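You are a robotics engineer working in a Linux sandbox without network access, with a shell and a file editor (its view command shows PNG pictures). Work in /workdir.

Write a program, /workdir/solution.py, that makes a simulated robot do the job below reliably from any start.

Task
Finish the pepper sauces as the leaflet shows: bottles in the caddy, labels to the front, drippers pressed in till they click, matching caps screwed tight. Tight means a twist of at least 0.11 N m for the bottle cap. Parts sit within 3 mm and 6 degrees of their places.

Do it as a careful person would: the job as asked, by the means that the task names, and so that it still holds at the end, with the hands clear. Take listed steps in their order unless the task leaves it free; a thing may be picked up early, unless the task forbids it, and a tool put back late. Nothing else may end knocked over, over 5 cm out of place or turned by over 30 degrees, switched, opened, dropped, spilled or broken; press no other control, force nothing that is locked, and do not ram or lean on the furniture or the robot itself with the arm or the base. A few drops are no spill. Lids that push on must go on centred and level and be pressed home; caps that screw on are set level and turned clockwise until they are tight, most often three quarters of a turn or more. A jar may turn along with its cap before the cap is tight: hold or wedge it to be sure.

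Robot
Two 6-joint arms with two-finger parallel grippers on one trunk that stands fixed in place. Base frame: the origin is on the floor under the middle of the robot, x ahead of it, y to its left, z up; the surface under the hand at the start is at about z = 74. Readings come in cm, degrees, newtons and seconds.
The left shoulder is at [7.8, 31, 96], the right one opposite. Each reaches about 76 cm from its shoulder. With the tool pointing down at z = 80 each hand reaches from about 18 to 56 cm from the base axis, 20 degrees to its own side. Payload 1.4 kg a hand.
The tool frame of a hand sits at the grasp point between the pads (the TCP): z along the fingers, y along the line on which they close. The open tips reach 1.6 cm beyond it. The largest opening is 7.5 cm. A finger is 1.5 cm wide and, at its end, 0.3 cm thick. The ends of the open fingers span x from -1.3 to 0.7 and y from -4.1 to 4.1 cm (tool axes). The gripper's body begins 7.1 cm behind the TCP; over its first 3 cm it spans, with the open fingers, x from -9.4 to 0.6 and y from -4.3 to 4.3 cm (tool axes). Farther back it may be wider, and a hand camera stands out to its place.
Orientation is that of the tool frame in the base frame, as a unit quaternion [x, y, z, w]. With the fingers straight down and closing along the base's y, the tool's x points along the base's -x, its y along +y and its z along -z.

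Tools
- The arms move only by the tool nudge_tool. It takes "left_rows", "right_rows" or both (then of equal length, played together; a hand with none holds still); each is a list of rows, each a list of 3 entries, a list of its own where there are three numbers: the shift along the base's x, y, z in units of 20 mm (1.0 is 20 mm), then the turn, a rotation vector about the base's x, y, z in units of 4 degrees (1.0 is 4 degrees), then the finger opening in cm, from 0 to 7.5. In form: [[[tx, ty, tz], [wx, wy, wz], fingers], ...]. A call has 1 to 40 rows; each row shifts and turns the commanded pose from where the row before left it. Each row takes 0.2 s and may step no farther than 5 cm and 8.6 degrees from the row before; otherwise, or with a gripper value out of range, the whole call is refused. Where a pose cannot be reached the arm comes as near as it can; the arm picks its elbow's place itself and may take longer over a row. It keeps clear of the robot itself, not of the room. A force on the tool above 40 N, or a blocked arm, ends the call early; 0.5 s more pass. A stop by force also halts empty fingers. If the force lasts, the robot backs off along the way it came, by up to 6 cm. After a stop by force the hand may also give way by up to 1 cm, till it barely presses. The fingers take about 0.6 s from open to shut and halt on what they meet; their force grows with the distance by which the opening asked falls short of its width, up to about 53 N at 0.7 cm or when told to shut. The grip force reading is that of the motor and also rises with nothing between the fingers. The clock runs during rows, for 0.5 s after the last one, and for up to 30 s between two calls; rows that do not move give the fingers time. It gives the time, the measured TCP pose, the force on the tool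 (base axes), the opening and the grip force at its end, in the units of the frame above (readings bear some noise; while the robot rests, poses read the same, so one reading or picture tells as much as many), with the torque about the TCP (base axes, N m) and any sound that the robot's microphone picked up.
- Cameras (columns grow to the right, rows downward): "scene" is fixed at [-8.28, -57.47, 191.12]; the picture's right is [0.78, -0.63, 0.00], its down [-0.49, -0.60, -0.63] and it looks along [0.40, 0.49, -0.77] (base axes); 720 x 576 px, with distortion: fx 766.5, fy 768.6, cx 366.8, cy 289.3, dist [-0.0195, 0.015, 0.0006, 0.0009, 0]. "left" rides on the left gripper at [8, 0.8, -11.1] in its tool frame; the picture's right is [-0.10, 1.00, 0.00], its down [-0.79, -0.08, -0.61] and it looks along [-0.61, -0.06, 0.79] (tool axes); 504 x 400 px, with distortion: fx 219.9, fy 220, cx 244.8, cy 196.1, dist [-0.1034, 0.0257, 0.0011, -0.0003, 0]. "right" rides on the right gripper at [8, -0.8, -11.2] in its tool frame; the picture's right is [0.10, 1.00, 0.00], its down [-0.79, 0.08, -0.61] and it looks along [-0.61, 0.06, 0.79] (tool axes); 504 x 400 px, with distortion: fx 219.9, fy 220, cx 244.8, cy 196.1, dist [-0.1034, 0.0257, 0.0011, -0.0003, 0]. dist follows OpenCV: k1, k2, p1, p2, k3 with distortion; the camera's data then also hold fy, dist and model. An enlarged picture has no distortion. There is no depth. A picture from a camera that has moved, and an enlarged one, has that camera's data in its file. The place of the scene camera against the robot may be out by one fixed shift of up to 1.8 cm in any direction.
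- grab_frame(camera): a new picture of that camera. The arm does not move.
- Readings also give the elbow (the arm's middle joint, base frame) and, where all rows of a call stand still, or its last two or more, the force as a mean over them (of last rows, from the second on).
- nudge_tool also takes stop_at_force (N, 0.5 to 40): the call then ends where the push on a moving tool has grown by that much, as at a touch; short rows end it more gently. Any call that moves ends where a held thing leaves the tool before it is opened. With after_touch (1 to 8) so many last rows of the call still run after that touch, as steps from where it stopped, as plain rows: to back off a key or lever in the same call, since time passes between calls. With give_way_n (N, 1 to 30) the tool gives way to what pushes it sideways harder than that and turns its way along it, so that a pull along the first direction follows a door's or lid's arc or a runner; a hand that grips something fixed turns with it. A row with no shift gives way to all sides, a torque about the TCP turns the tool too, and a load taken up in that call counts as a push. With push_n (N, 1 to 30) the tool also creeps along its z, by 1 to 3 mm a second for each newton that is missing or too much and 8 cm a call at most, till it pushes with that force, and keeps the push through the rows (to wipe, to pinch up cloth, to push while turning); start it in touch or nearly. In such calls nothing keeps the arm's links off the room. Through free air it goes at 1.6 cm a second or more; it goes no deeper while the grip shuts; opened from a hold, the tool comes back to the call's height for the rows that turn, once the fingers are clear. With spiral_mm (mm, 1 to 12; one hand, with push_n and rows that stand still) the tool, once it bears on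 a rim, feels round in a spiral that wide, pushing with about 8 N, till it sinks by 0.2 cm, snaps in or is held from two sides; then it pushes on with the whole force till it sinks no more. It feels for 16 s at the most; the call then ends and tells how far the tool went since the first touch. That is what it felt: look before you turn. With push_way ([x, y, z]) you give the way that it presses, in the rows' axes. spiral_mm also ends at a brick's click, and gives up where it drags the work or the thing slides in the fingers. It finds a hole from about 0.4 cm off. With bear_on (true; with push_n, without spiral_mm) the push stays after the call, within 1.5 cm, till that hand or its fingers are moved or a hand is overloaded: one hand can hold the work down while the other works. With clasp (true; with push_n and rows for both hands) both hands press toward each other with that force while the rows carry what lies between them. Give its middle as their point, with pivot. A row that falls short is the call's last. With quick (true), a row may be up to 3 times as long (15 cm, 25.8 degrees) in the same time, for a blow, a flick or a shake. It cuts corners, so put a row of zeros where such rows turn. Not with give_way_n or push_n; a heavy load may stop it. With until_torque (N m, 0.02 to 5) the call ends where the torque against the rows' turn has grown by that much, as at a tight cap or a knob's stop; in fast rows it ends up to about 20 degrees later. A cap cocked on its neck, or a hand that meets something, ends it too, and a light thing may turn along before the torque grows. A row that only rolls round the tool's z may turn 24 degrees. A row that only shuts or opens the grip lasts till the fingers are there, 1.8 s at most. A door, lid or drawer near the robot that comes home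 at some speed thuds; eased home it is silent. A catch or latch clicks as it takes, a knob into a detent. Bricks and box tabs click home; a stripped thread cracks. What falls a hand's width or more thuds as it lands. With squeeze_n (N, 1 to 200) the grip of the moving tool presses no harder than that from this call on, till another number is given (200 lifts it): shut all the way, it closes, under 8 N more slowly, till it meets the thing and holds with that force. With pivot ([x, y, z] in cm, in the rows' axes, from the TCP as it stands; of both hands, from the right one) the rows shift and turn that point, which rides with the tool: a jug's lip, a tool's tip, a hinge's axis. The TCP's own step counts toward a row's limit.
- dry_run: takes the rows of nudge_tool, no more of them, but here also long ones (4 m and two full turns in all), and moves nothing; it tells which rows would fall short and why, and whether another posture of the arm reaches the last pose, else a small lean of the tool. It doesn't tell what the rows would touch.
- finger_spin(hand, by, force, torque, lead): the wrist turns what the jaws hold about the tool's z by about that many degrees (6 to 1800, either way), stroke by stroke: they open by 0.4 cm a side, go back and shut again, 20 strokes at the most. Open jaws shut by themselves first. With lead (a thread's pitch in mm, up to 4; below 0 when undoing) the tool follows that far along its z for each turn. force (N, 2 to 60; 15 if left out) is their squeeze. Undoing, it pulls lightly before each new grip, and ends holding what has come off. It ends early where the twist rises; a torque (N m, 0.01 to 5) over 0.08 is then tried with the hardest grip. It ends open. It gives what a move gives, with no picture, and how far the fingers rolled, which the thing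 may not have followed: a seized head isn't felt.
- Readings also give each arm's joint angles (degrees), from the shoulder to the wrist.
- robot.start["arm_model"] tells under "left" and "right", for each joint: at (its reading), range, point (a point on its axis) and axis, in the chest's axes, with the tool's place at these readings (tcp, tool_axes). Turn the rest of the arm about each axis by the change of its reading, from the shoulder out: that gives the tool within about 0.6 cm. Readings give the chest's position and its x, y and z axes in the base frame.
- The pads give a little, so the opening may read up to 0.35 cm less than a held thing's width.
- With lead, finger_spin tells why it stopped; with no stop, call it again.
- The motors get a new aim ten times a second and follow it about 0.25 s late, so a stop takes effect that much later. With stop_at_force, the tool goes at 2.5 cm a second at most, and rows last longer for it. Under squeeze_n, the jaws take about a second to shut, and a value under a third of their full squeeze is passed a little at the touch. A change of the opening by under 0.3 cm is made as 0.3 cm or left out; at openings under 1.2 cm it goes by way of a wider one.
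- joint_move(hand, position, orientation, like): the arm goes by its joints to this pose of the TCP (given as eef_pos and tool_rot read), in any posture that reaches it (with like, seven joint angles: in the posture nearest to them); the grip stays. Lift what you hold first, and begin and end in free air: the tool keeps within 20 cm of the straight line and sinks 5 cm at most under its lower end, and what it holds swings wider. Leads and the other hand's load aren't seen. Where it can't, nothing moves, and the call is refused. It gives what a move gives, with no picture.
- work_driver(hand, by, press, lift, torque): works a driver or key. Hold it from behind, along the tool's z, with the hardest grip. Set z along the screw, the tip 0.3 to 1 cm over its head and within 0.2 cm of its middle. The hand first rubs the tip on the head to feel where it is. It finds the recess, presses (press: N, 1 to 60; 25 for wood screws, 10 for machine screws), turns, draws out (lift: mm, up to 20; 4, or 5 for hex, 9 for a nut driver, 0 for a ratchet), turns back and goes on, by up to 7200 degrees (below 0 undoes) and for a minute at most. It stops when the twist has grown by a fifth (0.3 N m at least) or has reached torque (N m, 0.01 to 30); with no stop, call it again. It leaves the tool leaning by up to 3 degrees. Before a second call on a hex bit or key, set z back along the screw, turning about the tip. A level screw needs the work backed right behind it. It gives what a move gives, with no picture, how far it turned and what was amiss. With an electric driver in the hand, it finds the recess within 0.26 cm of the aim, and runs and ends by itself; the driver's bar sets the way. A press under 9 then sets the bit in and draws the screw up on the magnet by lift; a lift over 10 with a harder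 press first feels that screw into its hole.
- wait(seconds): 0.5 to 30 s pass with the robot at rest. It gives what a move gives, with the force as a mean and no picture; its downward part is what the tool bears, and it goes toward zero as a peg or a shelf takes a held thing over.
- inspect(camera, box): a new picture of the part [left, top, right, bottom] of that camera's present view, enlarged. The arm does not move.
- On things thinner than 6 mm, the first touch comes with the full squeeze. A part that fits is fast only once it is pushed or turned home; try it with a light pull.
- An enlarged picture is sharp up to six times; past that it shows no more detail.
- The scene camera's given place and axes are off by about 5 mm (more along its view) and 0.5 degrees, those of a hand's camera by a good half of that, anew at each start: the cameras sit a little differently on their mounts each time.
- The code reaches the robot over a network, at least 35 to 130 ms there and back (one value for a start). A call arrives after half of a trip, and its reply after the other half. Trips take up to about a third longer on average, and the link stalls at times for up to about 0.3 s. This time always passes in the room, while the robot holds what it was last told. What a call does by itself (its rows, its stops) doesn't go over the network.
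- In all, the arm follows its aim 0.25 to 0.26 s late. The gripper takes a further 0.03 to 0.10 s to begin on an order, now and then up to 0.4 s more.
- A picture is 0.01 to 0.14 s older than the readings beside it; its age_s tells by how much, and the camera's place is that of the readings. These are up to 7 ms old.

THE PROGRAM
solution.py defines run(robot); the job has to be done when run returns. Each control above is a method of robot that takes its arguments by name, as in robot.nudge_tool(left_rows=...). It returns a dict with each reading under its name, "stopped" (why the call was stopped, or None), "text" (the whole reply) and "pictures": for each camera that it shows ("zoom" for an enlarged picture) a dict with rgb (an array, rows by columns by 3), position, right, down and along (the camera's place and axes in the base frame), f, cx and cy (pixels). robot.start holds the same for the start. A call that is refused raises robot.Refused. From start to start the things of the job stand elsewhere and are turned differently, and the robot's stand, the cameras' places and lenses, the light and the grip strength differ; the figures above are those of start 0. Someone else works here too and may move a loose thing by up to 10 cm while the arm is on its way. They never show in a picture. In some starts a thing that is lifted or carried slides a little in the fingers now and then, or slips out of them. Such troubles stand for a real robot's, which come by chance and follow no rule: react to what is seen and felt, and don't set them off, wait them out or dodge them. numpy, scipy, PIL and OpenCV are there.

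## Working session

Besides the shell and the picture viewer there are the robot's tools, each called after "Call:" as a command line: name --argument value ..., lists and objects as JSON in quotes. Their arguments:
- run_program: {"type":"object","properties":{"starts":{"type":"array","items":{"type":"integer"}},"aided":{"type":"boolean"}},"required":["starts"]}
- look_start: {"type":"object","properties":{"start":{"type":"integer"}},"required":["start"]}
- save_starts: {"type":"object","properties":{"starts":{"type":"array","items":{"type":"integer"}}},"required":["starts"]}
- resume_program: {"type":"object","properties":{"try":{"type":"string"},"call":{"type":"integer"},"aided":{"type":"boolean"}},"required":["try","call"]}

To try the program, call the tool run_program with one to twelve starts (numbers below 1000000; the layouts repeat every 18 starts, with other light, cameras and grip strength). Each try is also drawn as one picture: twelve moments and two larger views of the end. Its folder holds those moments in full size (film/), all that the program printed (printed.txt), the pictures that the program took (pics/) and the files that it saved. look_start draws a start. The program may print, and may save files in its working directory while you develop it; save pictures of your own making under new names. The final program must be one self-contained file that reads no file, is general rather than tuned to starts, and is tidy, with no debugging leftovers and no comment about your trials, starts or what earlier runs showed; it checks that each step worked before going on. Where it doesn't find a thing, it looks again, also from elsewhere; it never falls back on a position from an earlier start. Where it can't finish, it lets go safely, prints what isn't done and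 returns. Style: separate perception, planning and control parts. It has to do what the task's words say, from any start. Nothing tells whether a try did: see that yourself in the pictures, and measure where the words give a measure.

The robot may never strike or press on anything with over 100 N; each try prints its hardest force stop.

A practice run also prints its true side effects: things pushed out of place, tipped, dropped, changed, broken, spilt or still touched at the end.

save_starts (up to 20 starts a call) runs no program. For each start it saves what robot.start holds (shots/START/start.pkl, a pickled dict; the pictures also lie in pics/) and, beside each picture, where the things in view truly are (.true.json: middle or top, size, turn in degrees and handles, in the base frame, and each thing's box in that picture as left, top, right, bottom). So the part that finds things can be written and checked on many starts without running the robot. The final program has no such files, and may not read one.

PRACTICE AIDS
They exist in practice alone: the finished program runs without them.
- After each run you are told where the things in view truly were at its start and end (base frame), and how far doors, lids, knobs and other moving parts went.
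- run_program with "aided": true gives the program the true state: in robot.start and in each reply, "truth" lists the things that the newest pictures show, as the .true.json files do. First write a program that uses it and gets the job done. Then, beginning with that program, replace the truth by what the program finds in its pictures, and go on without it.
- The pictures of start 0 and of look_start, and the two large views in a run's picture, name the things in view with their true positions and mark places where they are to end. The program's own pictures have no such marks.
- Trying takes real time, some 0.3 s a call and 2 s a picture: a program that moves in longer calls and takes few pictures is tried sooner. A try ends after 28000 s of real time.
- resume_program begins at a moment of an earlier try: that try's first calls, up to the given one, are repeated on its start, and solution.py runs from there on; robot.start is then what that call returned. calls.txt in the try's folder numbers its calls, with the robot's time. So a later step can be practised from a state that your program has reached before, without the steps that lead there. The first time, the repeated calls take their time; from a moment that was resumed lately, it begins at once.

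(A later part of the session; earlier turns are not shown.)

```bash
cd /workdir/dev; cat src/c_tasks.py src/d_control.py
```

```text
class Grip:
    """The ways to take a kind of thing: hand poses in its frame, by tilt and by heading.

    They bring the tool's point `pad` to the thing's `point`. `stops` are how far back along the
    fingers the hand halts to look on its way in.
    """

    def __init__(self, point, headings, tilts, ease, opening, squeeze, width, stops, pad=(0, 0, 0), rise=0.0):
        tilt, heading = np.meshgrid(np.array(tilts, float), np.array(headings, float), indexing="ij")
        place = np.multiply.outer(rise * np.sin(np.radians(tilt)), UP) + point
        self.poses = hand_pose(place, heading, tilt) @ pose(-np.array(pad, float))
        self.awkward = ((tilt - ease[0]) / ease[1]) ** 2
        self.opening, self.squeeze, self.width, self.stops = opening, squeeze, width, stops


SQUARE, ROUND = range(0, 360, 90), range(0, 360, 15)
GRIPS = {
    BOTTLE: Grip((0, 0, 6.8), SQUARE, (7, 15, 25, 35, 45), (15, 18), 6.6, 30, 3.97, (9, 4.5, 1.5)),
    CAP: Grip((0, 0, 2.3), ROUND, (0, 10, 20, 30, 40), (5, 22), 5.2, 25, 2.87, (7, 3.5, 0)),
    DRIPPER: Grip((0, 0, 0.55), ROUND, (0, 6, 12, 18), (0, 8), 3.6, 30, 1.85, (6, 2.5, 0.6, 0), (0.05, 0, 1.2), 0.58),
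}
WALL_GRIPS = [Grip((side * POCKET_PITCH / 2, 0, 3.7), (90, 270), (10, 20, 28, 36), (20, 25), 5.5, 25, 3.36, (9, 5, 2.5), (0.3, 0, 0))
              for side in (-1, 1)]
PUSH_GRIP = Grip((0, 0, 6.6), SQUARE, (45, 52), (45, 25), 6.0, 30, 3.97, (10, 5, 1.5), (-0.6, 0, 0.6))
HOVER = 4.0         # how far above its seat a held thing is first brought
SIGHTS = np.array([(0, 0, 15), (0, 0, 24), (3, 12, 20), (3, -12, 20), (3, 20, 24), (3, -20, 24)], float)


def least(costs):
    """The index of the least of the costs, or None if they are all infinite."""
    return np.unravel_index(np.argmin(costs), costs.shape) if np.isfinite(costs).any() else None


class Planner:
    """Chooses grasps, places and points of view."""

    def __init__(self, scene, space, arms):
        self.scene, self.space, self.arms = scene, space, arms

    def vantage(self, arm, thing, faces=False, tried=()):
        """The cost and the hand pose of a good view of a thing, or of those of its faces that are still in doubt."""
        middle = apply(thing.pose, thing.shape.middle)
        twist, tilt, sight = grid(range(-120, 121, 30), (0, 15, 30, 45), range(len(SIGHTS))).T
        sights = SIGHTS[sight.astype(int)] * (1.2 if thing.shape.radius > 7 else 1)
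        tools = hand_pose(middle, arm.kinematics.radial(middle) + twist, tilt) @ pose(-sights)
        eyes = place_of(tools @ arm.mount)
        cost = norm(sights, axis=1) / 10 + np.abs(twist) / 120 + np.abs(tilt - 15) / 30
        sight_lines = np.linspace(middle, eyes, 30)
        for shape, frame in self.scene.around(thing, thing.pose)[len(self.scene.riders(thing)):]:
            cost += 3 * (shape.depth(apply(inv(frame), sight_lines)) > -1.5).any(0)
        for eye in tried:
            cost += 4 * (norm(eyes - eye, axis=1) < 7)
        for side in np.flatnonzero(faces & (thing.faces > -0.5)):
            facing = (eyes - middle) @ self.scene.face_points(thing, side)[1] / norm(eyes - middle, axis=1)
            cost -= 6 * np.clip((facing - 0.2) / 0.15, 0, 1)
        cost += self.space.cost(arm, tools, OPEN, arm.load)
        cost += 5 * (tools[:, 2, 3] < TABLE + 14)
        return cost.min(), tools[cost.argmin()]

    def pick_cost(self, arm, thing, frame, grip):
        tools = frame @ grip.poses
        stops = np.stack([tools, tools @ pose([0, 0, -grip.stops[0]]), shifted(tools, 2 * UP)])
        return self.space.cost(arm, stops, grip.opening, ignore=(thing, thing.carrier)).sum(0) + grip.awkward

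    def place_cost(self, arm, thing, tools, holder=None):
        stops = np.stack([tools, shifted(tools, HOVER * UP), tools @ pose([0, 0, -3])])
        return self.space.cost(arm, stops, GRIPS[thing.shape].width + 1.4, ignore=(thing, holder)).sum(0)

    def onward_cost(self, arm, thing, holder, seat):
        """For each grasp, what it costs to set the thing in its seat."""
        cost = self.place_cost(arm, thing, holder.pose @ seat @ GRIPS[thing.shape].poses, holder)
        return cost if thing.period else cost.min(1, keepdims=True)

    def grasp(self, thing, holder, seat):
        """The arm and the grasp that take a thing to its seat, or else to a stopover, with their cost."""
        grip, choices = GRIPS[thing.shape], []
        for arm in self.arms:
            cost = self.pick_cost(arm, thing, thing.pose, grip)
            if np.isfinite(cost).any():
                cost = cost + np.minimum(self.onward_cost(arm, thing, holder, seat), 12)
                choices.append((cost.min(), arm, grip.poses[least(cost)]))
        return min(choices, key=lambda choice: choice[0], default=None)

    def seating(self, arm, holder, seat):
        """The seat of a held thing, turned to suit the arm if the thing is round; None if the arm cannot serve it."""
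        thing = arm.load
        seats = seat @ spun(np.array([0] if thing.period else ROUND))
        cost = self.place_cost(arm, thing, holder.pose @ seats @ inv(thing.local), holder)
        if cost.min() > 12:
            return None
        return seats[np.argmin(cost + np.abs(arm.kinematics.twist(holder.pose @ seats @ inv(thing.local))) / 90)]

    def free_spots(self, shape, near, count):
        """Poses on open table within the stretch that the parts take up, the nearest first."""
        low, high = self.space.taken.min(0), self.space.taken.max(0)
        spots = upright(grid(np.arange(self.scene.near_edge + 5, high[0], 3), np.arange(low[1], high[1], 3)))
        reach = np.min([arm.kinematics.distance(place_of(spots)) for arm in self.arms], 0)
        awkward = apart(spots, near) / 10 + np.maximum(np.abs(reach - 34) - 6, 0) + 2 * np.maximum(7 - self.scene.gap(shape, spots), 0)
        return spots[np.argsort(awkward)[:count]]

    def stopover(self, arm, holder=None, seat=None):
        """Where to set a held thing down, so that it can be taken anew for its seat."""
        thing, grip = arm.load, GRIPS[arm.load.shape]
        spots = self.free_spots(thing.shape, thing.pose if holder is None else holder.pose @ seat, 14)
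        frames = shifted(spots[:, None] @ spun(np.arange(0, 360, 20)), -thing.shape.corners[:, 2].min() * UP)
        cost = self.place_cost(arm, thing, frames @ inv(thing.local)) + np.arange(len(spots))[:, None] / 10
        if holder is not None:
            onward = [np.full(cost.shape, 20.0)]
            for other in self.arms:
                ahead = self.onward_cost(other, thing, holder, seat) + grip.awkward
                for index in np.argsort(ahead.ravel())[:3]:
                    tools = frames @ grip.poses.reshape(-1, 4, 4)[index]
                    stops = np.stack([tools, tools @ pose([0, 0, -grip.stops[0]])])
                    onward.append(ahead.ravel()[index] + self.space.cost(other, stops, grip.opening, ignore=(thing,)).sum(0))
            cost = cost + np.min(onward, 0)
        return None if least(cost) is None else frames[least(cost)]

    def strain(self, frames):
        """How far the pockets of a caddy at each of some poses lie beyond the easy reach of the arms."""
        pockets = apply(frames, grid([-POCKET_PITCH, 0, POCKET_PITCH], [0], [0]))
        left, right = (arm.kinematics.distance(pockets) for arm in self.arms)
        beyond = 2 * np.maximum(np.minimum(left, right) - 42, 0) + np.maximum(right - 44, 0) + 0.6 * np.maximum(left - 51, 0)
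        return (beyond + np.maximum(28 - right, 0)).max(-1)

    def caddy_spots(self):
        """Poses to which the caddy can slide in a straight line to be worked on with ease, the best first."""
        scene, caddy = self.scene, self.scene.caddy
        spots = shifted(caddy.pose, grid(range(-26, 7), range(-18, 19), [0]))
        cost = self.strain(spots) + 0.08 * apart(spots, caddy.pose) + 1.5 * (apart(spots, caddy.pose) > 0.5)
        cost[apply(spots, CADDY.foot)[..., 0].min(1) < scene.near_edge + 1.5] += 50
        best = np.argsort(cost)[:400]
        gaps = np.array([scene.gap(CADDY, np.linspace(caddy.pose, spots[k], 8), [caddy]) for k in best])
        blocked = gaps.min(1) < min(2.0, gaps[0, 0] - 0.3)
        return spots[best[np.argsort(cost[best] + 0.5 * np.maximum(5 - gaps[:, -1], 0) + 99 * blocked)]]

    def slide_grip(self, target):
        """The arm, the thing to hold, the grip and the grasp with which to slide the caddy to a pose; or None."""
        caddy, choices = self.scene.caddy, []
        bottles = self.scene.riders(caddy)
        motion = np.linspace(np.eye(4), target @ inv(caddy.pose), 4)[:, None, None]
        for thing, grip in [(bottle, PUSH_GRIP) for bottle in bottles] or [(caddy, grip) for grip in WALL_GRIPS]:
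            tools = thing.pose @ grip.poses
            stops = np.stack([tools, tools @ pose([0, 0, -grip.stops[0]])])
            moving = [other for other in self.scene.things if other.base is caddy]
            for arm in self.arms:
                cost = grip.awkward + self.space.cost(arm, stops, grip.opening, ignore=(thing, caddy)).sum(0)
                cost = cost + self.space.cost(arm, motion @ tools, grip.opening, ignore=moving).sum(0) + apart(thing.pose, caddy.pose) / 5
                if least(cost) is not None:
                    choices.append((cost.min(), arm, thing, grip, grip.poses[least(cost)]))
        return min(choices, key=lambda choice: choice[0])[1:] if choices else None

    def stroke(self, cap):
        """The arm, and the first and last heading, of the longest easy clockwise stroke on a cap; or None."""
        point, choices = apply(cap.pose, GRIPS[CAP].poses[0, 0, :3, 3]), []
        for arm in self.arms:
            headings = arm.kinematics.radial(point) + np.arange(-100, 101, 10)
            tools = hand_pose(point, headings)
            cost = self.space.cost(arm, np.stack([tools, shifted(tools, UP / 2)]), GRIPS[CAP].opening,
                                   ignore=(cap, cap.carrier, *self.scene.riders(cap.carrier))).max(0)
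            for low, high in itertools.combinations(range(len(headings)), 2):
                if 4 <= high - low <= 17:
                    choices.append((cost[low:high + 1].max() + 40 / (high - low) + abs(high + low - 20) / 50
                                    + arm.kinematics.distance(point) / 20, arm, headings[high], headings[low]))
        best = min(choices, key=lambda choice: choice[0])
        return best[1:] if np.isfinite(best[0]) else None


# ======================================================================================
# Control: moving the soft arms, and their cameras
# ======================================================================================

FRICTION = np.array([0.4, 1.0, 0.85, 0.62, 0.5, 0.52])  # degrees that an aim leads before a joint follows
SLIP = np.array([0.15, 0.25, 0.3, 0.2, 0.18, 0.2])      # how unevenly it follows then
SHOULDER, ROLL = 1, 5


class Trouble(Exception):
    """A step did not come off."""


class Arm:
    """One arm. Its readings are off by a lean and a shift that it learns from what its camera sees."""

    def __init__(self, robot, side):
        start = robot.start
        self.robot, self.side = robot, side
        chest = pose(start["chest position"], np.array(start["chest axes"]).T)
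        self.kinematics = Kinematics(start["arm_model"][side], chest)
        self.joints, self.lead = self.kinematics.rest, np.zeros(6)
        self.error, self.doubt = np.zeros(6), np.diag([2.5, 2.5, 3.0, 1.0, 1.0, 0.8]) ** 2
        self.opening, self.load, self.snapped = OPEN, None, False
        self.outward = 1 if side == "left" else -1
        self.parking = hand_pose([27, 30 * self.outward, 102], 0, 6)
        self.take(start)
        picture = start["pictures"][side]
        self.given_mount = self.mount = inv(self.kinematics.tool) @ camera_pose(picture)
        self.lens = picture["f"], np.array([picture["cx"], picture["cy"]]), np.array(picture["rgb"].shape[1::-1])
        self.wood = wood_colour(View(picture, camera_pose(picture)))
        self.calibrated = False

    # ---- readings ----

    def take(self, reply):
        side = self.side
        self.width, self.stopped = reply[side + "_grip_width"], reply["stopped"]
        heard = [line for line in reply["text"].splitlines() if "heard" in line]
        self.snapped |= any("snap" in line or "click" in line for line in heard)
        self.note_pose(pose(reply[side + "_eef_pos"], Rotation.from_quat(reply[side + "_tool_rot"]).as_matrix()),
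                       np.array(reply[side + "_joint angles"])[JOINTS])
        self.twist = -self.read[:3, 2] @ reply[side + "_torque"]    # N m against a clockwise turn

    def note_pose(self, read, seed):
        joints = self.kinematics.inverse(read, seed)
        joints = seed if np.isnan(joints).any() else joints
        self.lead = self.lead - (joints - self.joints)
        self.read, self.joints = read, joints

    def lean_terms(self, tool):
        """The tool's turn for each of the errors: about the arm's radius, across it, and in roll."""
        radial = about_z(self.kinematics.radial(apply(tool, [-4.5, 0, -16])))
        return np.concatenate([radial[..., :2], tool[..., :3, 2:3]], -1)

    def corrected(self, tool, sign=1):
        lean = turn(sign * self.lean_terms(tool) @ self.error[:3])
        return pose(place_of(tool) + sign * self.error[3:], lean @ tool[..., :3, :3])

    @property
    def pose(self):
        return self.corrected(self.read)

    @property
    def lean_doubt(self):
        return np.sqrt(np.diag(self.doubt)[:2].max())

    @property
    def holding(self):
        return self.load is not None and self.width > GRIPS[self.load.shape].width - 0.7

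    def solve(self, target):
        return self.kinematics.inverse(self.corrected(target, -1))

    def balls(self, joints):
        """The tool's pose, and balls (x, y, z, radius) that cover the camera, the wrist and the forearm."""
        tool, _, points = self.kinematics.forward(joints)
        tool = self.corrected(tool)
        forearm = np.moveaxis(np.linspace(points[..., 2, :], points[..., 3, :], 5), 0, -2)
        middles = np.concatenate([apply(tool, [[8.7, 0, -12], [3, 0, -12], [-4.4, 0, -12]]), points[..., 4:5, :], forearm], -2)
        radii = np.broadcast_to([3.2, 2, 5, 5.3, 5, 5, 5, 5, 5], middles.shape[:-1])
        return tool, np.concatenate([middles, radii[..., None]], -1)

    def learn(self, fit, place, doubt):
        """Refine the errors from a thing that truly stands upright at `place`, give or take `doubt` sideways.
        Gives its pose anew."""
        in_hand = inv(self.pose) @ fit.frame
        terms, lever = self.lean_terms(self.read), place_of(fit.frame - self.pose)
        rows = np.block([[terms[:2], np.zeros((2, 3))], [np.radians(np.cross(terms.T, lever)).T, np.eye(3)]])
        seen = np.r_[np.degrees(np.cross(fit.frame[:3, 2], UP))[:2], place - place_of(fit.frame)]
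        noise = np.diag((np.r_[0.4, 0.4, doubt, doubt, 0.15] + 2 * fit.spread[[3, 4, 0, 1, 2]]) ** 2)
        self.doubt = self.doubt + np.diag([0.3, 0.3, 0.05, 0.15, 0.15, 0.12]) ** 2
        gain = self.doubt @ rows.T @ inv(rows @ self.doubt @ rows.T + noise)
        self.error, self.doubt = self.error + gain @ seen, self.doubt - gain @ rows @ self.doubt
        return self.pose @ in_hand

    # ---- pictures ----

    def view(self, points=None, border=1.0):
        """A picture enlarged round the points, with the hand's own parts marked as blind."""
        f, centre, size = self.lens
        low, high = np.zeros(2), size * [1.0, 0.8]
        if points is not None:
            local = apply(inv(self.pose @ self.mount), points)
            depth = np.maximum(local[:, 2:], 3.0)
            pixels, pad = f * local[:, :2] / depth + centre, f * border / depth
            half = np.maximum(((pixels + pad).max(0) - (pixels - pad).min(0)) / 2, 30)
            middle = ((pixels + pad).max(0) + (pixels - pad).min(0)) / 2
            half = np.minimum(half, size / 2)
            middle = np.clip(middle, half, size - half)
            low, high = middle - half, middle + half
        picture = self.robot.inspect(camera=self.side, box=np.r_[low, high].tolist())["pictures"]["zoom"]
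        self.note_pose(camera_pose(picture) @ inv(self.given_mount), self.joints)
        view = View(picture, self.pose @ self.mount, self.wood)
        grow = 2 * int(view.f * (0.004 if self.calibrated else 0.025) + 2) + 1
        view.blind = cv2.dilate(view.silhouette(hand_shape(round(self.width, 1)), self.pose), np.ones((grow, grow), np.uint8))
        return view

    def calibrate(self):
        """Find where the camera truly sits on the hand, from the tips of the open fingers."""
        in_hand = [[0.52, sign * (self.width / 2 + 0.13), FINGERTIP] for sign in (-1, 1)]
        view = self.view(apply(self.pose, in_hand), 1.5)
        tips = apply(self.pose, in_hand)
        rays = fingertip_rays(view, tips)
        if rays is not None:
            across = [np.eye(3) - np.outer(ray, ray) / (ray @ ray) for ray in rays]
            eye = np.linalg.solve(sum(across), sum(a @ tip for a, tip in zip(across, tips)))
            miss = norm(across[0] @ (eye - tips[0]))
            place = apply(inv(self.pose), eye)
            if miss < 0.08 and norm(place - self.given_mount[:3, 3]) < 1.2:
                self.mount, self.calibrated = pose(place, self.mount[:3, :3]), True
        return self.calibrated

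    # ---- moves ----

    def send(self, aims, sense=None, still=3, **options):
        """Lead the joints through the aims, one row each. `sense` tells which way the joints then
        run through free air: what they lag beyond their friction is sag, and is made up for from then on."""
        start = self.joints
        poses = self.kinematics.forward(np.array([start + self.lead, *aims]))[0]
        rows = []
        for a, b in zip(poses, poses[1:]):
            shift, spin = b[:3, 3] - a[:3, 3], turn_of(b @ inv(a))
            parts = int(max(norm(shift) / 4.9, norm(spin) / 8.5)) + 1
            rows += [[(shift / parts / 2).tolist(), (spin / parts / 4).tolist(), self.opening]] * parts
        rows += [[[0, 0, 0], [0, 0, 0], self.opening]] * still
        if aims:
            self.lead = aims[-1] - start
        for first in range(0, len(rows), 40):
            self.take(self.robot.nudge_tool(**{self.side + "_rows": rows[first:first + 40]}, **options))
            if self.stopped:
                self.lead = np.zeros(6)
                if not ({"stop_at_force", "until_torque"} & set(options)) or "left the tool" in self.stopped:
                    raise Trouble(f"the {self.side} arm was stopped: {self.stopped}")
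                return False
        if sense is not None:
            moved = (sense != 0) & (np.abs(self.joints - start) > 0.3)
            self.lead = np.clip(self.lead + 0.6 * moved * (sense * FRICTION - self.lead), -1.7 * FRICTION, 1.7 * FRICTION)
        return True

    def follow(self, path, free=True, **options):
        """Go through joint positions, each aim leading by the friction that its joint has to overcome."""
        aims, last, sense, run = [], self.joints, np.clip(self.lead / FRICTION, -0.6, 0.6), np.zeros(6)
        for joints in path:
            step = np.where(np.abs(joints - last) > SLIP, joints - last, 0)
            run = np.where(step * run < 0, step, run + step)
            sense, last = np.where(step != 0, np.sign(step), sense), last + step
            aims.append(last + sense * FRICTION)
        aims[-1] = aims[-1] + (path[-1] - last) * (run != 0)
        return self.send(aims, np.sign(run) * (np.abs(run) > 0.8) if free else None, **options)

    def line(self, target, step=2.5, **options):
        """Go straight to a pose, with gentle ends."""
        path = self.solve(self.kinematics.straight(self.pose, target, step))
        if np.isnan(path).any():
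            raise Trouble(f"a pose is out of the {self.side} arm's reach")
        return self.follow(path, **options)

    def miss(self, target, point):
        """How far a point riding on the tool, and the tool's turn, are from their target."""
        return apply(target, point) - apply(self.pose, point), turn_of(target @ inv(self.pose))

    def jacobian(self, point):
        jacobian = self.kinematics.forward(self.joints)[1]
        jacobian[:3] += np.radians(np.cross(jacobian[3:].T, self.pose[:3, :3] @ point)).T
        return jacobian

    def jog(self, step, free=True, **options):
        """Move some joints a little; the others are eased, so that no jolt shakes them loose."""
        sense = np.sign(step)
        urge = np.maximum(FRICTION + np.abs(step), np.minimum(self.lead * sense, 1.7 * FRICTION) + np.maximum(np.abs(step), 0.2))
        aim = self.joints + np.where(step == 0, np.clip(self.lead, -0.3 * FRICTION, 0.3 * FRICTION), sense * urge)
        start = self.joints + self.lead
        count = int(np.abs(step).max() / 0.6) + 1
        first = aim - step * (1 - 1 / count)
        aims = [first + (aim - first) * k / max(count - 1, 1) for k in range(count)]
        return self.send(aims, sense if free else None, **options)

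    def trim(self, target, point=(0, 0, 0), height=0.25, free=True):
        """One fine step, by as few joints as will do, for each of them sticks and slips.
        `height` is how much an error in height counts beside one across."""
        weights = np.array([1, 1, height, 0.045, 0.045, 0.045])
        jacobian, wanted = self.jacobian(point) * weights[:, None], np.concatenate(self.miss(target, point)) * weights
        choices = []
        for used in itertools.product((False, True), repeat=6):
            step, used = np.zeros(6), np.array(used)
            step[used] = np.linalg.lstsq(jacobian[:, used], wanted, rcond=None)[0]
            if used.any():
                choices.append((norm(jacobian @ step - wanted) ** 2 + norm(jacobian * SLIP * used) ** 2, step))
        return self.jog(min(choices, key=lambda choice: choice[0])[1], free)

    def settle(self, target, point=(0, 0, 0), across=0.08, height=0.25, tries=8, free=True):
        """Trim till the readings put the point within `across` sideways and `height` up or down."""
        for left in range(tries, -1, -1):
            shift, spin = self.miss(target, point)
            if norm(shift[:2]) < across and abs(shift[2]) < height and norm(spin) < 2.0:
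                return True
            if left == 0 or norm(shift) > 3 or norm(spin) > 12:
                break
            self.trim(target, point, across / height, free)
        return False

    def reach(self, target, point=(0, 0, 0), **tolerances):
        """Go straight to a pose that is near, and settle there."""
        shift, spin = self.miss(target, point)
        if norm(shift) > 0.6 or norm(spin) > 4:
            self.line(target, 1.0 if norm(shift) < 5 else 2.5)
        return self.settle(target, point, **tolerances)

    def arc(self, point):
        """Where a point riding on the tool goes for each cm that the shoulder alone lowers it."""
        way = self.jacobian(point)[:3, SHOULDER]
        return way / -way[2]

    def lower(self, depth, point=(0, 0, 0), **options):
        """Lower by the shoulder alone: with the other joints at rest, the path is a sure one."""
        step = np.zeros(6)
        step[SHOULDER] = -depth / self.jacobian(point)[2, SHOULDER]
        return self.jog(step, **options)

    def sink(self, depth, point):
        """Lower gently, till that depth is made good or something holds the tool up."""
        goal, stalls = self.pose[2, 3] - depth, 0
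        while self.pose[2, 3] > goal + 0.1 and stalls < 2:
            before = self.pose[2, 3]
            self.lower(min(0.7, before - goal + 0.2), point, free=False)
            stalls += before - self.pose[2, 3] < 0.15

    def roll(self, angle, step=8.0, **options):
        """Turn clockwise by the wrist alone, keeping up whatever push there is."""
        count = int(np.ceil(abs(angle) / step))
        turns = np.outer(np.arange(1, count + 1) * angle / count, np.eye(6)[ROLL]) * -self.kinematics.axes[ROLL, 2]
        return self.send(list(self.joints + self.lead + turns), **options)

    def relax(self):
        """Take the aim back to where the arm is, so that it does not lunge when the fingers let go."""
        self.send([self.joints])

    def grip(self, opening, squeeze=None):
        self.opening = float(opening)
        self.send([], still=4, **({} if squeeze is None else {"squeeze_n": squeeze}))
        return self.width
```

```bash
cd /workdir/dev; cat src/e_looking.py; cat trace.py
```

```text
STANDS = (((27, 30, 102), 0, 6), ((30, 14, 102), 0, 18), ((30, 30, 102), 0, 28), ((36, 20, 104), -25, 25),
          ((26, 8, 102), 30, 15), ((32, 32, 104), 20, 20))      # for the left hand: place, heading and tilt


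class Crew:
    """Both arms with their cameras. One arm works at a time, while the other is parked."""

    def __init__(self, robot):
        self.arms = [Arm(robot, "left"), Arm(robot, "right")]
        self.scene = Scene()
        self.space = Space(self.scene, self.arms)
        self.planner = Planner(self.scene, self.space, self.arms)

    # ---- getting about ----

    def park(self, arm):
        if norm(place_of(arm.pose - arm.parking)) > 3:
            self.travel(arm, arm.parking)

    def travel(self, arm, target):
        path = self.space.way(arm, target)
        if path is None:
            raise Trouble(f"the {arm.side} arm has no clear way")
        arm.follow(path)

    def move(self, arm, target):
        self.park(self.arms[arm is self.arms[0]])
        self.travel(arm, target)

    # ---- measuring ----

    def measure(self, arm, thing, radius=0.6, guess=None, yaws=(0,)):
        """Fit a loose thing within `radius` of where it is believed to be. Tells whether it is there."""
        scene, frame = self.scene, thing.pose if guess is None else guess
        for rider in scene.things:
            if rider.seated and rider.base is thing:
                rider.local = rider.seat
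        for reach in (radius, 0.6):
            view = arm.view(apply(frame, thing.shape.corners), reach + 1)
            fit = scene.examine(view, thing, frame, reach, yaws, arm.lean_doubt)
            frame, yaws = fit.frame, (0,)
            if reach < 2 or fit.score < 0.45 or thing.known and fit.share > 0.8:
                break
        if fit.score < 0.55 or fit.share < 0.55 or fit.count < 30 or tilt_of(frame) > 12:
            return False
        if not thing.known and (fit.share < 0.68 or not scene.stands_free(view, thing, frame)):
            return False
        stayed = thing.known and apart(frame, thing.pose) < 3.5
        if thing.shape is BOTTLE and not (stayed and abs(wrap(yaw_of(frame) - yaw_of(thing.pose))) < 25):
            thing.faces[:] = 0
        place = place_of(upright(place_of(thing.pose if stayed else frame)))
        thing.put(levelled(arm.learn(fit, place, thing.doubt if stayed else 99), thing.shape.middle))
        thing.doubt = 0.3 + 0.03 * norm(place - arm.pose[:3, 3]) + np.sqrt(arm.doubt[3, 3])
        view.frame = arm.pose @ arm.mount
        if thing.period and thing is not scene.rest:
            scene.read_faces(view, thing)
        return True

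    def close_up(self, arm, thing, view=None):
        """Refine the pose of a thing that is held, or close before the hand. Tells whether it is there."""
        others = [other for other in self.scene.around(thing, thing.pose) if other[0] is not REST]
        shape = thing.shape
        if others and others[0][0] is DRIPPER and shape is BOTTLE and self.scene.riders(thing):
            shape, others = PLUGGED, others[1:]
        view = view or arm.view(apply(thing.pose, shape.corners), 1)
        slack, axes = ((0.4, 0.12, 0.4, 1, 3, 1), arm.pose) if thing.carrier is arm else ((0.3, 0.3, 0.3, 0.5, 0.5, 1), np.eye(4))
        guess = match_edges(view, shape, thing.pose, 0.9, 0.5, others)
        fit = fit_edges(view, shape, guess, np.array(slack), others, axes=axes)
        if fit.share < 0.45:
            return False
        thing.put(fit.frame, thing.carrier)
        return True

    # ---- searching ----

    def scan(self, arm, before=None):
        """Look for the missing things in a wide view from where the hand is."""
        view = arm.view()
        for thing in self.scene.missing():
            view.frame = arm.pose @ arm.mount
            for seed in seeds(view, thing, [other for other in self.scene.things if other.known]):
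                if before is not None:
                    seed = seed @ spun(yaw_of(before) - thing.period / 2)
                if self.measure(arm, thing, 5 if thing.period < 180 else 8, seed, np.arange(0, thing.period or 1, 15)):
                    break

    def search(self, before=None):
        """Look from one stand after another till nothing is missing."""
        scene = self.scene
        for stands in (STANDS[:3], STANDS[3:]):
            for arm in self.arms:
                for place, heading, tilt in stands:
                    if scene.missing():
                        self.move(arm, hand_pose(np.multiply(place, [1, arm.outward, 1]), heading * arm.outward, tilt))
                        self.calibrate(arm)
                        self.scan(arm, before)
        if scene.missing():
            raise Trouble("not found: " + ", ".join(thing.name for thing in scene.missing()))
        self.space.fence()

    def calibrate(self, arm):
        if not arm.calibrated and arm.width > 7:
            arm.calibrate()

    def look(self, arm, thing, radius=0.6):
        """Measure a loose thing; if it is not where it was, find it again and let the step start over."""
        yaws = (-20, 0, 20) if thing.period and radius > 2 else (0,)
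        if not (self.measure(arm, thing, radius, yaws=yaws) or radius < 2 and self.measure(arm, thing, 3)):
            raise Moved(thing)

    def find_again(self, thing):
        before, faces = thing.pose, thing.faces.copy()
        thing.forget()
        arm = min(self.arms, key=lambda arm: self.planner_distance(arm, before))
        self.scan(arm, before)
        self.search(before)
        if thing is self.scene.caddy:
            thing.faces = faces

    @staticmethod
    def planner_distance(arm, frame):
        return apart(arm.pose, frame)

    def visit(self, thing, faces=False, tried=()):
        """Look at a thing from a good point of view; gives the arm that did."""
        views = [(*self.planner.vantage(arm, thing, faces, tried), arm) for arm in self.arms]
        cost, tool, arm = min(views, key=lambda view: view[0] + apart(view[2].pose, thing.pose) / 20)
        if not np.isfinite(cost):
            raise Trouble(f"no view of the {thing.name}")
        if arm.load is None:
            arm.opening = OPEN
        self.move(arm, tool)
        self.calibrate(arm)
        self.look(arm, thing.base, 4)
        return arm

    def read_front(self, thing):
        """Look at a bottle or at the caddy from further sides till it is clear which is its front."""
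        tried = []
        while thing.front is None:
            if len(tried) == 6:
                thing.faces[:] = 0
                raise Trouble(f"the front of the {thing.name} cannot be made out")
            arm = self.visit(thing, True, tried)
            tried.append(place_of(arm.pose @ arm.mount))

    def survey(self):
        """Find all the parts and the table's near edge."""
        scene = self.scene
        for arm in self.arms:
            self.travel(arm, arm.parking)
        for arm in self.arms:
            self.calibrate(arm)
        self.search()
        for thing in (*scene.bottles.values(), scene.rest, *scene.caps.values(), scene.caddy):
            arm = self.visit(thing)
        nearest = min(apply(thing.pose, thing.shape.foot)[:, 0].min() for thing in scene.loose())
        self.move(arm, hand_pose([30, 10 * arm.outward, 102], 0, 10))
        scene.near_edge = table_edge(arm.view(), nearest - 1)
        self.space.taken = self.space.taken[:0]
        self.space.fence()
        self.read_front(scene.caddy)


class Moved(Trouble):
    """A thing is not where it was."""

    def __init__(self, thing):
        super().__init__(f"the {thing.name} is not where it was")
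        self.thing = thing


# ---- development tracing (not part of the final program) ----
import time as _time; _t0=_time.time()
import pickle as _pk, collections as _co, traceback as _tb, builtins as _bi
from PIL import Image as _Im
np.set_printoptions(precision=2,suppress=True,linewidth=200)
_log=open('log.txt','w'); _S=dict(n=0,calls=0,clock=0,job=None,text='',truth={},force=None); _ring=_co.deque(maxlen=10)
def LOG(*a): _bi.print('[%d %.0f]'%(_S['calls'],_time.time()-_t0),*a,file=_log,flush=True)
def print(*a): LOG('PRINT',*a); _bi.print(*[str(x)[:150] for x in a])
def _draw(view,shape,frame,others,name):
    im=view.rgb.copy()
    im[cv2.morphologyEx(view.blind,cv2.MORPH_GRADIENT,np.ones((2,2),np.uint8))>0]=(90,90,255)
    for p in view.project(apply(frame,visible_edges(view,shape,frame,others)[0])): cv2.circle(im,(int(round(p[0])),int(round(p[1]))),0,(0,255,255),-1)
    cv2.putText(im,name,(4,14),0,0.5,(255,255,255),1); return im
def _dump():
    while _ring:
        n,view,shape,guess,fit,others,wood,vf=_ring.popleft(); view.frame=vf
        nm=[k for k,v in globals().items() if v is shape]
        _Im.fromarray(_draw(view,shape,fit.frame,others,'%d sh%.2f'%(n,fit.share))).save('v%04d.jpg'%n,quality=90)
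        _pk.dump(dict(rgb=cv2.imencode('.png',view.rgb)[1],f=view.f,centre=view.centre,frame=view.frame,blind=cv2.imencode('.png',view.blind)[1],wood=wood,T=fit.frame,guess=guess,shape=nm,others=[([k for k,v in globals().items() if v is s],f) for s,f in others]),open('k%04d.pkl'%n,'wb'))
_last={}
_fe=fit_edges
def fit_edges(view,shape,guess,slack,others=(),*a,**k):
    f=_fe(view,shape,guess,slack,others,*a,**k); _last.update(view=view,shape=shape,guess=guess,fit=f,others=others); return f
def _note(arm,view,shape,guess,fit,others):
    _S['n']+=1; _ring.append((_S['n'],view,shape,guess,fit,others,arm.wood if arm else None,view.frame))
    if ALL: _dump()
ALL=False
_ex=Scene.examine
def _examine(self,view,thing,guess,*a):
    f=_ex(self,view,thing,guess,*a); arm=min(_S['job'].arms,key=lambda a:norm(place_of(a.pose@a.mount)-view.eye))
    _note(arm,view,thing.shape,guess,f,self.around(thing,f.frame))
    LOG('  v%d examine'%_S['n'],arm.side[0],thing.name,'r%.1f sc %.2f sh %.2f n %d'%(a[0],f.score,f.share,f.count),'at',place_of(f.frame),'moved',place_of(f.frame-guess),'yaw %.1f tilt %.1f'%(yaw_of(f.frame),tilt_of(f.frame)),'err',arm.error.round(1))
    return f
Scene.examine=_examine
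_cu=Crew.close_up
def _close(self,arm,thing,*a,**k):
    g=thing.pose; ok=_cu(self,arm,thing,*a,**k); f=_last['fit']; _note(arm,_last['view'],_last['shape'],g,f,_last['others'])
    held=thing.carrier is arm
    LOG('  v%d close'%_S['n'],thing.name,'held' if held else '',ok,'sh %.2f n %d'%(f.share,f.count),'moved',place_of(f.frame-g),'turn',turn_of(f.frame@inv(g)).round(1),'tilt %.1f'%tilt_of(f.frame),'local',place_of(thing.local))
    return ok
Crew.close_up=_close
_tk=Arm.take
def _take(self,reply):
    _tk(self,reply); _S['clock']=reply['clock']; _S['force']=np.array(reply[self.side+'_force'])
    ex=[l[:140] for l in reply['text'].split('\n') if 'heard' in l]
    if reply['stopped'] or ex: LOG('    reply',(reply['stopped'] or '')[:70],ex,'force',_S['force'],'width',self.width)
Arm.take=_take
def _wrap(cls,name,show=lambda self,r,*a,**k:'',before=False):
    f=getattr(cls,name)
    def g(self,*a,**k):
        if before: LOG(name,*[getattr(x,'name',getattr(x,'side',x if isinstance(x,str) else '')) for x in a])
        r=f(self,*a,**k); s=show(self,r,*a,**k)
        if s: LOG('   ',name,s)
        return r
    setattr(cls,name,g)
def _hp(T): return '%s h%.0f t%.0f'%(place_of(T).round(1),wrap(heading_of(T)),tilt_of(T))
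for _n in 'survey bring_caddy_near put_caddy_back set_bottle set_dripper set_cap tighten pick put_down slide read_front visit find_again align finish'.split(): _wrap(Job,_n,before=True)
_wrap(Crew,'travel',lambda s,r,arm,T:arm.side[0]+' '+_hp(T)+' miss %s'%arm.miss(T,np.zeros(3))[0])
_wrap(Arm,'settle',lambda s,r,T,point=(0,0,0),**k:'' if r else 'missed %s %s'%s.miss(T,np.array(point,float)))
_wrap(Arm,'grip',lambda s,r,*a:'%s -> %.2f at %s'%(a,r,_hp(s.pose)))
_wrap(Arm,'roll',lambda s,r,*a,**k:'%.0f j6 %.1f twist %.3f'%(a[0],s.joints[5],s.twist))
_wrap(Arm,'lower',lambda s,r,*a,**k:'%s force %s'%(place_of(s.pose),_S['force']))
_wrap(Arm,'calibrate',lambda s,r:'%s %s %s'%(s.side,r,place_of(s.mount-s.given_mount)))
_wrap(Scene,'read_faces',lambda s,r,v,t:str(t.faces))
_wrap(Job,'see_neck',lambda s,r,*a:str(r-[0,0,BOTTLE_TOP]))
_wrap(Job,'survey',lambda s,r:'edge %.1f'%s.scene.near_edge)
_wrap(Planner,'grasp',lambda s,r,t,*a:r and '%.1f %s %s'%(r[0],r[1].side,_hp(t.pose@r[2])))
_wrap(Planner,'stroke',lambda s,r,t:r and '%s %.0f %.0f'%(r[0].side,r[1],r[2]))
_wrap(Planner,'slide_grip',lambda s,r,T:'to %s strain %.1f '%(place_of(T),s.strain(T))+(r and '%s %s %s'%(r[0].side,r[1].name,_hp(r[1].pose@r[3])) or 'none'))
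_rec=Job.recover
def _recover(self,t): LOG('RECOVER',t,''.join(_tb.format_list(_tb.extract_tb(t.__traceback__)[1:])).count('\n') and [f.name+':%d'%f.lineno for f in _tb.extract_tb(t.__traceback__) if f.name!='g']); _dump(); return _rec(self,t)
Job.recover=_recover
_ji=Job.__init__
def _init(self,robot):
    _S['job']=self
    class P:
        start=robot.start; Refused=robot.Refused
        def __getattr__(_,n):
            def call(**k):
                _S['calls']+=1; return getattr(robot,n)(**k)
            return call
    _ji(self,P())
Job.__init__=_init
_run=run
def run(robot):
    try: _run(robot)
    except Exception:
        LOG(_tb.format_exc()); _dump(); raise
    finally: _bi.print('wall %.0f cpu %.0f fits %d'%(_time.time()-_t0,_time.process_time(),_S['n']))
```

```bash
cd /workdir/dev; cat src/f_job.py
```

```text
# ======================================================================================
# The job: handling the parts, step by step
# ======================================================================================

TIGHT = 0.22        # N m beyond the wrist's own friction: twice what the task asks for


class Job(Crew):

    def __init__(self, robot):
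        super().__init__(robot)
        self.refused, self.home = robot.Refused, None

    # ---- taking and leaving ----

    def approach(self, arm, thing, grip, grasp):
        """Bring the open fingers round a thing, looking on the way, and shut them."""
        arm.opening = grip.opening
        self.move(arm, thing.pose @ grasp @ pose([0, 0, -grip.stops[0]]))
        self.look(arm, thing.base, 3)
        way_in = thing.pose @ grasp @ pose(np.outer(grip.stops, -UP))
        if not np.isfinite(self.space.cost(arm, way_in, grip.opening, ignore=(thing, thing.carrier))).all():
            raise Trouble(f"the {thing.name} stands elsewhere than planned for")
        for back in grip.stops[1:]:
            arm.reach(thing.pose @ grasp @ pose([0, 0, -back]), across=0.12, height=0.2 if back < 1 else 0.4, free=back > 0)
            if thing.period or back > 2:
                self.look(arm, thing.base)
            if not thing.period and back < 3 and not self.close_up(arm, thing):
                raise Moved(thing.base)
        arm.reach(thing.pose @ grasp, across=0.12, height=0.18, tries=4, free=thing.shape is not DRIPPER)
        if thing.shape is BOTTLE and thing.front is None:
            raise Trouble(f"the {thing.name} has been turned")
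        if abs(arm.grip(0, grip.squeeze) - grip.width) > 0.4:
            raise Trouble(f"the fingers missed the {thing.name}")

    def pick(self, arm, thing, grasp):
        self.approach(arm, thing, GRIPS[thing.shape], grasp)
        thing.put(thing.pose, arm)
        arm.load = thing
        self.close_up(arm, thing)
        arm.line(shifted(arm.pose, 2 * UP), 0.5)
        self.feel_load(arm)

    def feel_load(self, arm, view=None):
        """Make sure that the load is still held, and see how it lies in the hand."""
        if not arm.holding:
            raise Trouble(f"the {arm.load.name} slipped out")
        if not self.close_up(arm, arm.load, view):
            raise Trouble(f"the {arm.load.name} has shifted in the hand")

    def let_go(self, arm, opening, back):
        arm.relax()
        arm.grip(opening)
        arm.load = None
        self.withdraw(arm, back)

    def withdraw(self, arm, back):
        """Draw back along the fingers, swinging them forward if the arm cannot rise so far."""
        for swing in (0, 8, 16, 24):
            target = arm.pose @ pose(rotation=turn([0, -swing, 0])) @ pose([0, 0, -back])
            if arm.kinematics.margin(arm.solve(target)) > 0:
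                return arm.line(target, 1.5)

    def put_down(self, arm, frame):
        thing = arm.load
        if frame is None:
            raise Trouble(f"no room to set the {thing.name} down")
        self.move(arm, shifted(frame, 2.5 * UP) @ inv(thing.local))
        self.feel_load(arm)
        arm.reach(shifted(frame, UP) @ inv(thing.local), across=0.3)
        arm.line(shifted(frame, -0.8 * UP) @ inv(thing.local), 0.3, free=False, stop_at_force=10)
        arm.relax()
        thing.put(levelled(thing.pose, thing.shape.middle))
        self.let_go(arm, GRIPS[thing.shape].opening, GRIPS[thing.shape].stops[0])

    def fetch(self, thing, holder, seat):
        """Get a thing into a hand that can set it in its seat, which is a function of the labels read.
        Gives the arm and the seat, turned to suit it."""
        for _ in range(4):
            if thing.carrier not in self.arms:
                if thing.period:
                    self.read_front(thing)
                choice = self.planner.grasp(thing, holder, seat())
                if choice is None:
                    raise Trouble(f"the {thing.name} cannot be grasped")
                self.pick(choice[1], thing, choice[2])
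            arm = thing.carrier
            chosen = self.planner.seating(arm, holder, seat())
            if chosen is not None:
                return arm, chosen
            self.put_down(arm, self.planner.stopover(arm, holder, seat()))
        raise Trouble(f"the {thing.name} cannot be brought to its place")

    # ---- the caddy ----

    def slide(self, target):
        """Slide the caddy over the table to a pose; tells whether there is a grip for that."""
        caddy, choice = self.scene.caddy, self.planner.slide_grip(target)
        if choice is None:
            return False
        arm, thing, grip, grasp = choice
        self.approach(arm, thing, grip, grasp)
        held = inv(arm.pose) @ caddy.pose
        shift = place_of(target - caddy.pose) * [1, 1, 0]
        try:
            arm.line(shifted(arm.pose, shift * (1 + 1 / norm(shift))), 1.0, free=False)
        finally:
            caddy.put(levelled(arm.pose @ held, CADDY.middle))
        self.let_go(arm, grip.opening, grip.stops[0])
        self.look(arm, caddy, 3)
        return True

    def bring_caddy_near(self):
        caddy = self.scene.caddy
        for spot in self.planner.caddy_spots()[:60:4]:
            if apart(spot, caddy.pose) < 2:
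                return
            self.home = caddy.pose if self.home is None else self.home
            if self.slide(spot):
                return

    def put_caddy_back(self):
        caddy = self.scene.caddy
        for short in (0, 0, 0.1, 0.2, 0.3):
            if self.home is None or apart(self.home, caddy.pose) < 2.5:
                return
            self.slide(shifted(caddy.pose, (1 - short) * place_of(self.home - caddy.pose)))
        if apart(self.home, caddy.pose) > 4:
            raise Trouble("the caddy is not back in its place")

    # ---- the three steps of the leaflet ----

    def set_bottle(self, colour):
        scene, caddy, bottle = self.scene, self.scene.caddy, self.scene.bottles[colour]
        if bottle.carrier is not caddy:
            arm, seat = self.fetch(bottle, caddy, lambda: scene.pocket(colour))
            rim = CADDY_TOP - POCKET_FLOOR

            def above(height):
                return shifted(caddy.pose @ seat, height * UP) @ inv(bottle.local)

            self.move(arm, above(rim + 2))
            self.look(arm, caddy, 3)
            for height in (rim + 1.5, rim + 0.7):
                self.feel_load(arm)
                arm.reach(above(height), place_of(bottle.local))
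                self.look(arm, caddy)
            self.feel_load(arm)
            arm.reach(above(rim + 0.7), place_of(bottle.local))
            arm.line(above(-0.4), 0.4, free=False, stop_at_force=10)
            self.feel_load(arm)
            if (bottle.pose - caddy.pose @ seat)[2, 3] > 0.7:
                raise Trouble(f"the {bottle.name} did not go into its pocket")
            bottle.sit(caddy, seat)
            self.let_go(arm, 5.4, 8)
            self.look(arm, caddy)
            if not self.close_up(arm, bottle) or norm(place_of(bottle.local - seat)) > 0.9:
                print("CHECK FAILED", bottle.name, place_of(bottle.local - seat))

    def align(self, arm, bottle, seat, tip, heights):
        """Bring a held thing down over a bottle's neck, so that the shoulder alone will lower it home, and do that.
        At `tip` above its seat it enters the bottle; the heights count from there. Gives how high it comes to rest."""
        thing = arm.load

        def hover(height, across):
            point = apply(thing.local, [0, 0, thing.shape.corners[:, 2].min()])
            target = shifted(bottle.pose @ seat, tip * UP) @ inv(thing.local)
            arm.reach(shifted(target, -arm.arc(point) * height), point, across=across, height=0.3, tries=10)

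        self.move(arm, shifted(bottle.pose @ seat, (tip + heights[0] + 0.7) * UP) @ inv(thing.local))
        self.look(arm, self.scene.caddy, 3)
        for height, across in zip(heights, (0.25, 0.12, 0.07)):
            hover(height, across)
            self.see_neck(arm, bottle)
        hover(heights[-1], 0.07)
        arm.sink((thing.pose - bottle.pose @ seat)[2, 3], place_of(thing.local))
        return self.see_neck(arm, bottle)[2] - seat[2, 3]

    def see_neck(self, arm, bottle):
        """Measure a neck and the thing held over it in one picture; gives the thing's place on the bottle."""
        thing = arm.load
        view = arm.view(np.vstack([apply(bottle.pose, NECK.corners), apply(thing.pose, thing.shape.corners)]), 0.5)
        self.feel_load(arm, view)
        if not self.close_up(arm, bottle, view):
            raise Moved(self.scene.caddy)
        return place_of(inv(bottle.pose) @ thing.pose)

    def set_dripper(self, colour):
        scene, bottle = self.scene, self.scene.bottles[colour]
        dripper = next(thing for thing in scene.drippers if thing.carrier in (*self.arms, bottle)) if any(
            thing.carrier in (*self.arms, bottle) for thing in scene.drippers) else scene.riders(scene.rest)[0]
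        if dripper.carrier is not bottle:
            arm, seat = self.fetch(dripper, bottle, lambda: pose([0, 0, BOTTLE_TOP]))
            if self.align(arm, bottle, seat, PLUG, (1.8, 0.9, 0.45)) > 0.6:
                raise Trouble("the dripper did not find the neck")
            arm.snapped = False
            for force in (14, 20, 27, 34):
                arm.line(shifted(arm.pose, -(2 + force / 5) * UP), 0.4, free=False, stop_at_force=force)
                if arm.snapped:
                    break
            else:
                raise Trouble("the dripper did not click")
            dripper.sit(bottle, seat)
            self.let_go(arm, 3.6, 4)
            self.check_seated(arm, dripper)

    def check_seated(self, arm, thing):
        view = arm.view(np.vstack([apply(thing.carrier.pose, NECK.corners), apply(thing.pose, thing.shape.corners)]), 1.5)
        if not (self.close_up(arm, thing.carrier, view) and self.close_up(arm, thing, view)) or (thing.local - thing.seat)[2, 3] > 0.35:
            print("CHECK FAILED", thing.name, place_of(thing.local - thing.seat))

    def set_cap(self, colour):
        bottle, cap = self.scene.bottles[colour], self.scene.caps[colour]
        if cap.carrier is not bottle:
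            arm, seat = self.fetch(cap, bottle, lambda: pose([0, 0, CAP_LOOSE]))
            if self.align(arm, bottle, seat, 1.0, (2.4, 1.6, 1.0)) > 0.35:
                raise Trouble(f"the {cap.name} did not go over the neck")
            cap.sit(bottle, seat)
            self.let_go(arm, GRIPS[CAP].opening, 4)
        self.tighten(cap)

    def tighten(self, cap):
        choice, grip = self.planner.stroke(cap), GRIPS[CAP]
        if choice is None:
            raise Trouble(f"the {cap.name} is out of reach for turning")
        arm, first, last = choice

        def at(heading, tilt=0, back=0):
            return hand_pose(apply(cap.pose, place_of(grip.poses[0, 0])), heading, tilt) @ pose([0, 0, -back])

        def centre(*where):
            arm.reach(at(*where), across=0.1)
            if not self.close_up(arm, cap):
                raise Moved(self.scene.caddy)

        arm.opening, middle, turned = grip.opening, (first + last) / 2, 0
        self.move(arm, at(middle, 20, 6))
        self.look(arm, self.scene.caddy, 3)
        centre(middle, 20, 3.5)
        centre(middle)
        while turned < 1300:
            arm.roll(wrap(heading_of(arm.pose) - middle) + middle - first - 8)
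            arm.roll(8, 4)
            friction = arm.twist
            centre(first)
            arm.reach(at(first), across=0.1)
            if abs(arm.grip(0, grip.squeeze) - grip.width) > 0.4:
                raise Trouble(f"the fingers missed the {cap.name}")
            arm.lower(0.7, free=False)
            done, twist = 0, 0
            while done < first - last - 3 and twist < TIGHT:
                before = arm.joints[ROLL]
                arm.roll(4 if twist > 0.07 else min(30, first - last - done), 5, until_torque=0.12)
                done, twist = done + abs(arm.joints[ROLL] - before), arm.twist - friction
            turned += done
            arm.relax()
            arm.grip(grip.opening)
            if twist >= TIGHT:
                break
        arm.roll(wrap(heading_of(arm.pose) - middle))
        self.withdraw(arm, 5)
        if twist < TIGHT:
            raise Trouble(f"the {cap.name} does not get tight")
        cap.sit(cap.carrier, pose([0, 0, CAP_TIGHT]))
        self.check_seated(arm, cap)

    # ---- seeing it through ----

    def recover(self, trouble):
        """Get the hands clear after a step that failed, and find again what has got away."""
        for arm in self.arms:
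            arm.relax()
            if arm.load is not None and not arm.holding:
                arm.load.forget()
                arm.load = None
            if arm.load is not None:
                arm.line(shifted(arm.pose, 2.5 * UP), 1.0)
            elif arm.pose[2, 3] < 95:
                arm.grip(min(max(arm.opening, arm.width + 1.6), OPEN))
                self.withdraw(arm, 7)
        if isinstance(trouble, Moved):
            self.find_again(trouble.thing)
        self.search()

    def attempt(self, step, *arguments):
        """Do a step, and start it over if it fails. Tells whether it is done."""
        trouble = None
        for _ in range(6):
            try:
                if trouble is not None:
                    self.recover(trouble)
                step(*arguments)
                return True
            except (Trouble, self.refused) as error:
                trouble = error
                print("Starting over:", trouble)
        return False

    def finish(self):
        for arm in self.arms:
            if arm.load is not None:
                self.put_down(arm, self.planner.stopover(arm))
        for arm in self.arms:
            self.park(arm)

    def do(self):
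        """Gives the steps that are not done."""
        steps = [("find the parts", self.survey), ("bring the caddy within reach", self.bring_caddy_near)]
        for text, step in (("set the {} bottle in the caddy", self.set_bottle),
                           ("press a dripper into the {} bottle", self.set_dripper),
                           ("screw the {} cap tight", self.set_cap)):
            steps += [(text.format(colour), functools.partial(step, colour)) for colour in COLOURS]
        while steps and self.attempt(steps[0][1]):
            steps.pop(0)
        undone = [text for text, _ in steps]
        for text, step in (("let go and take the hands clear", self.finish), ("put the caddy back", self.put_caddy_back),
                           ("take the hands clear", self.finish)):
            if not self.attempt(step):
                undone.append(text)
        return undone


def run(robot):
    undone = Job(robot).do()
    print("Not done: " + "; ".join(undone) if undone else "The pepper sauces are finished.")
```

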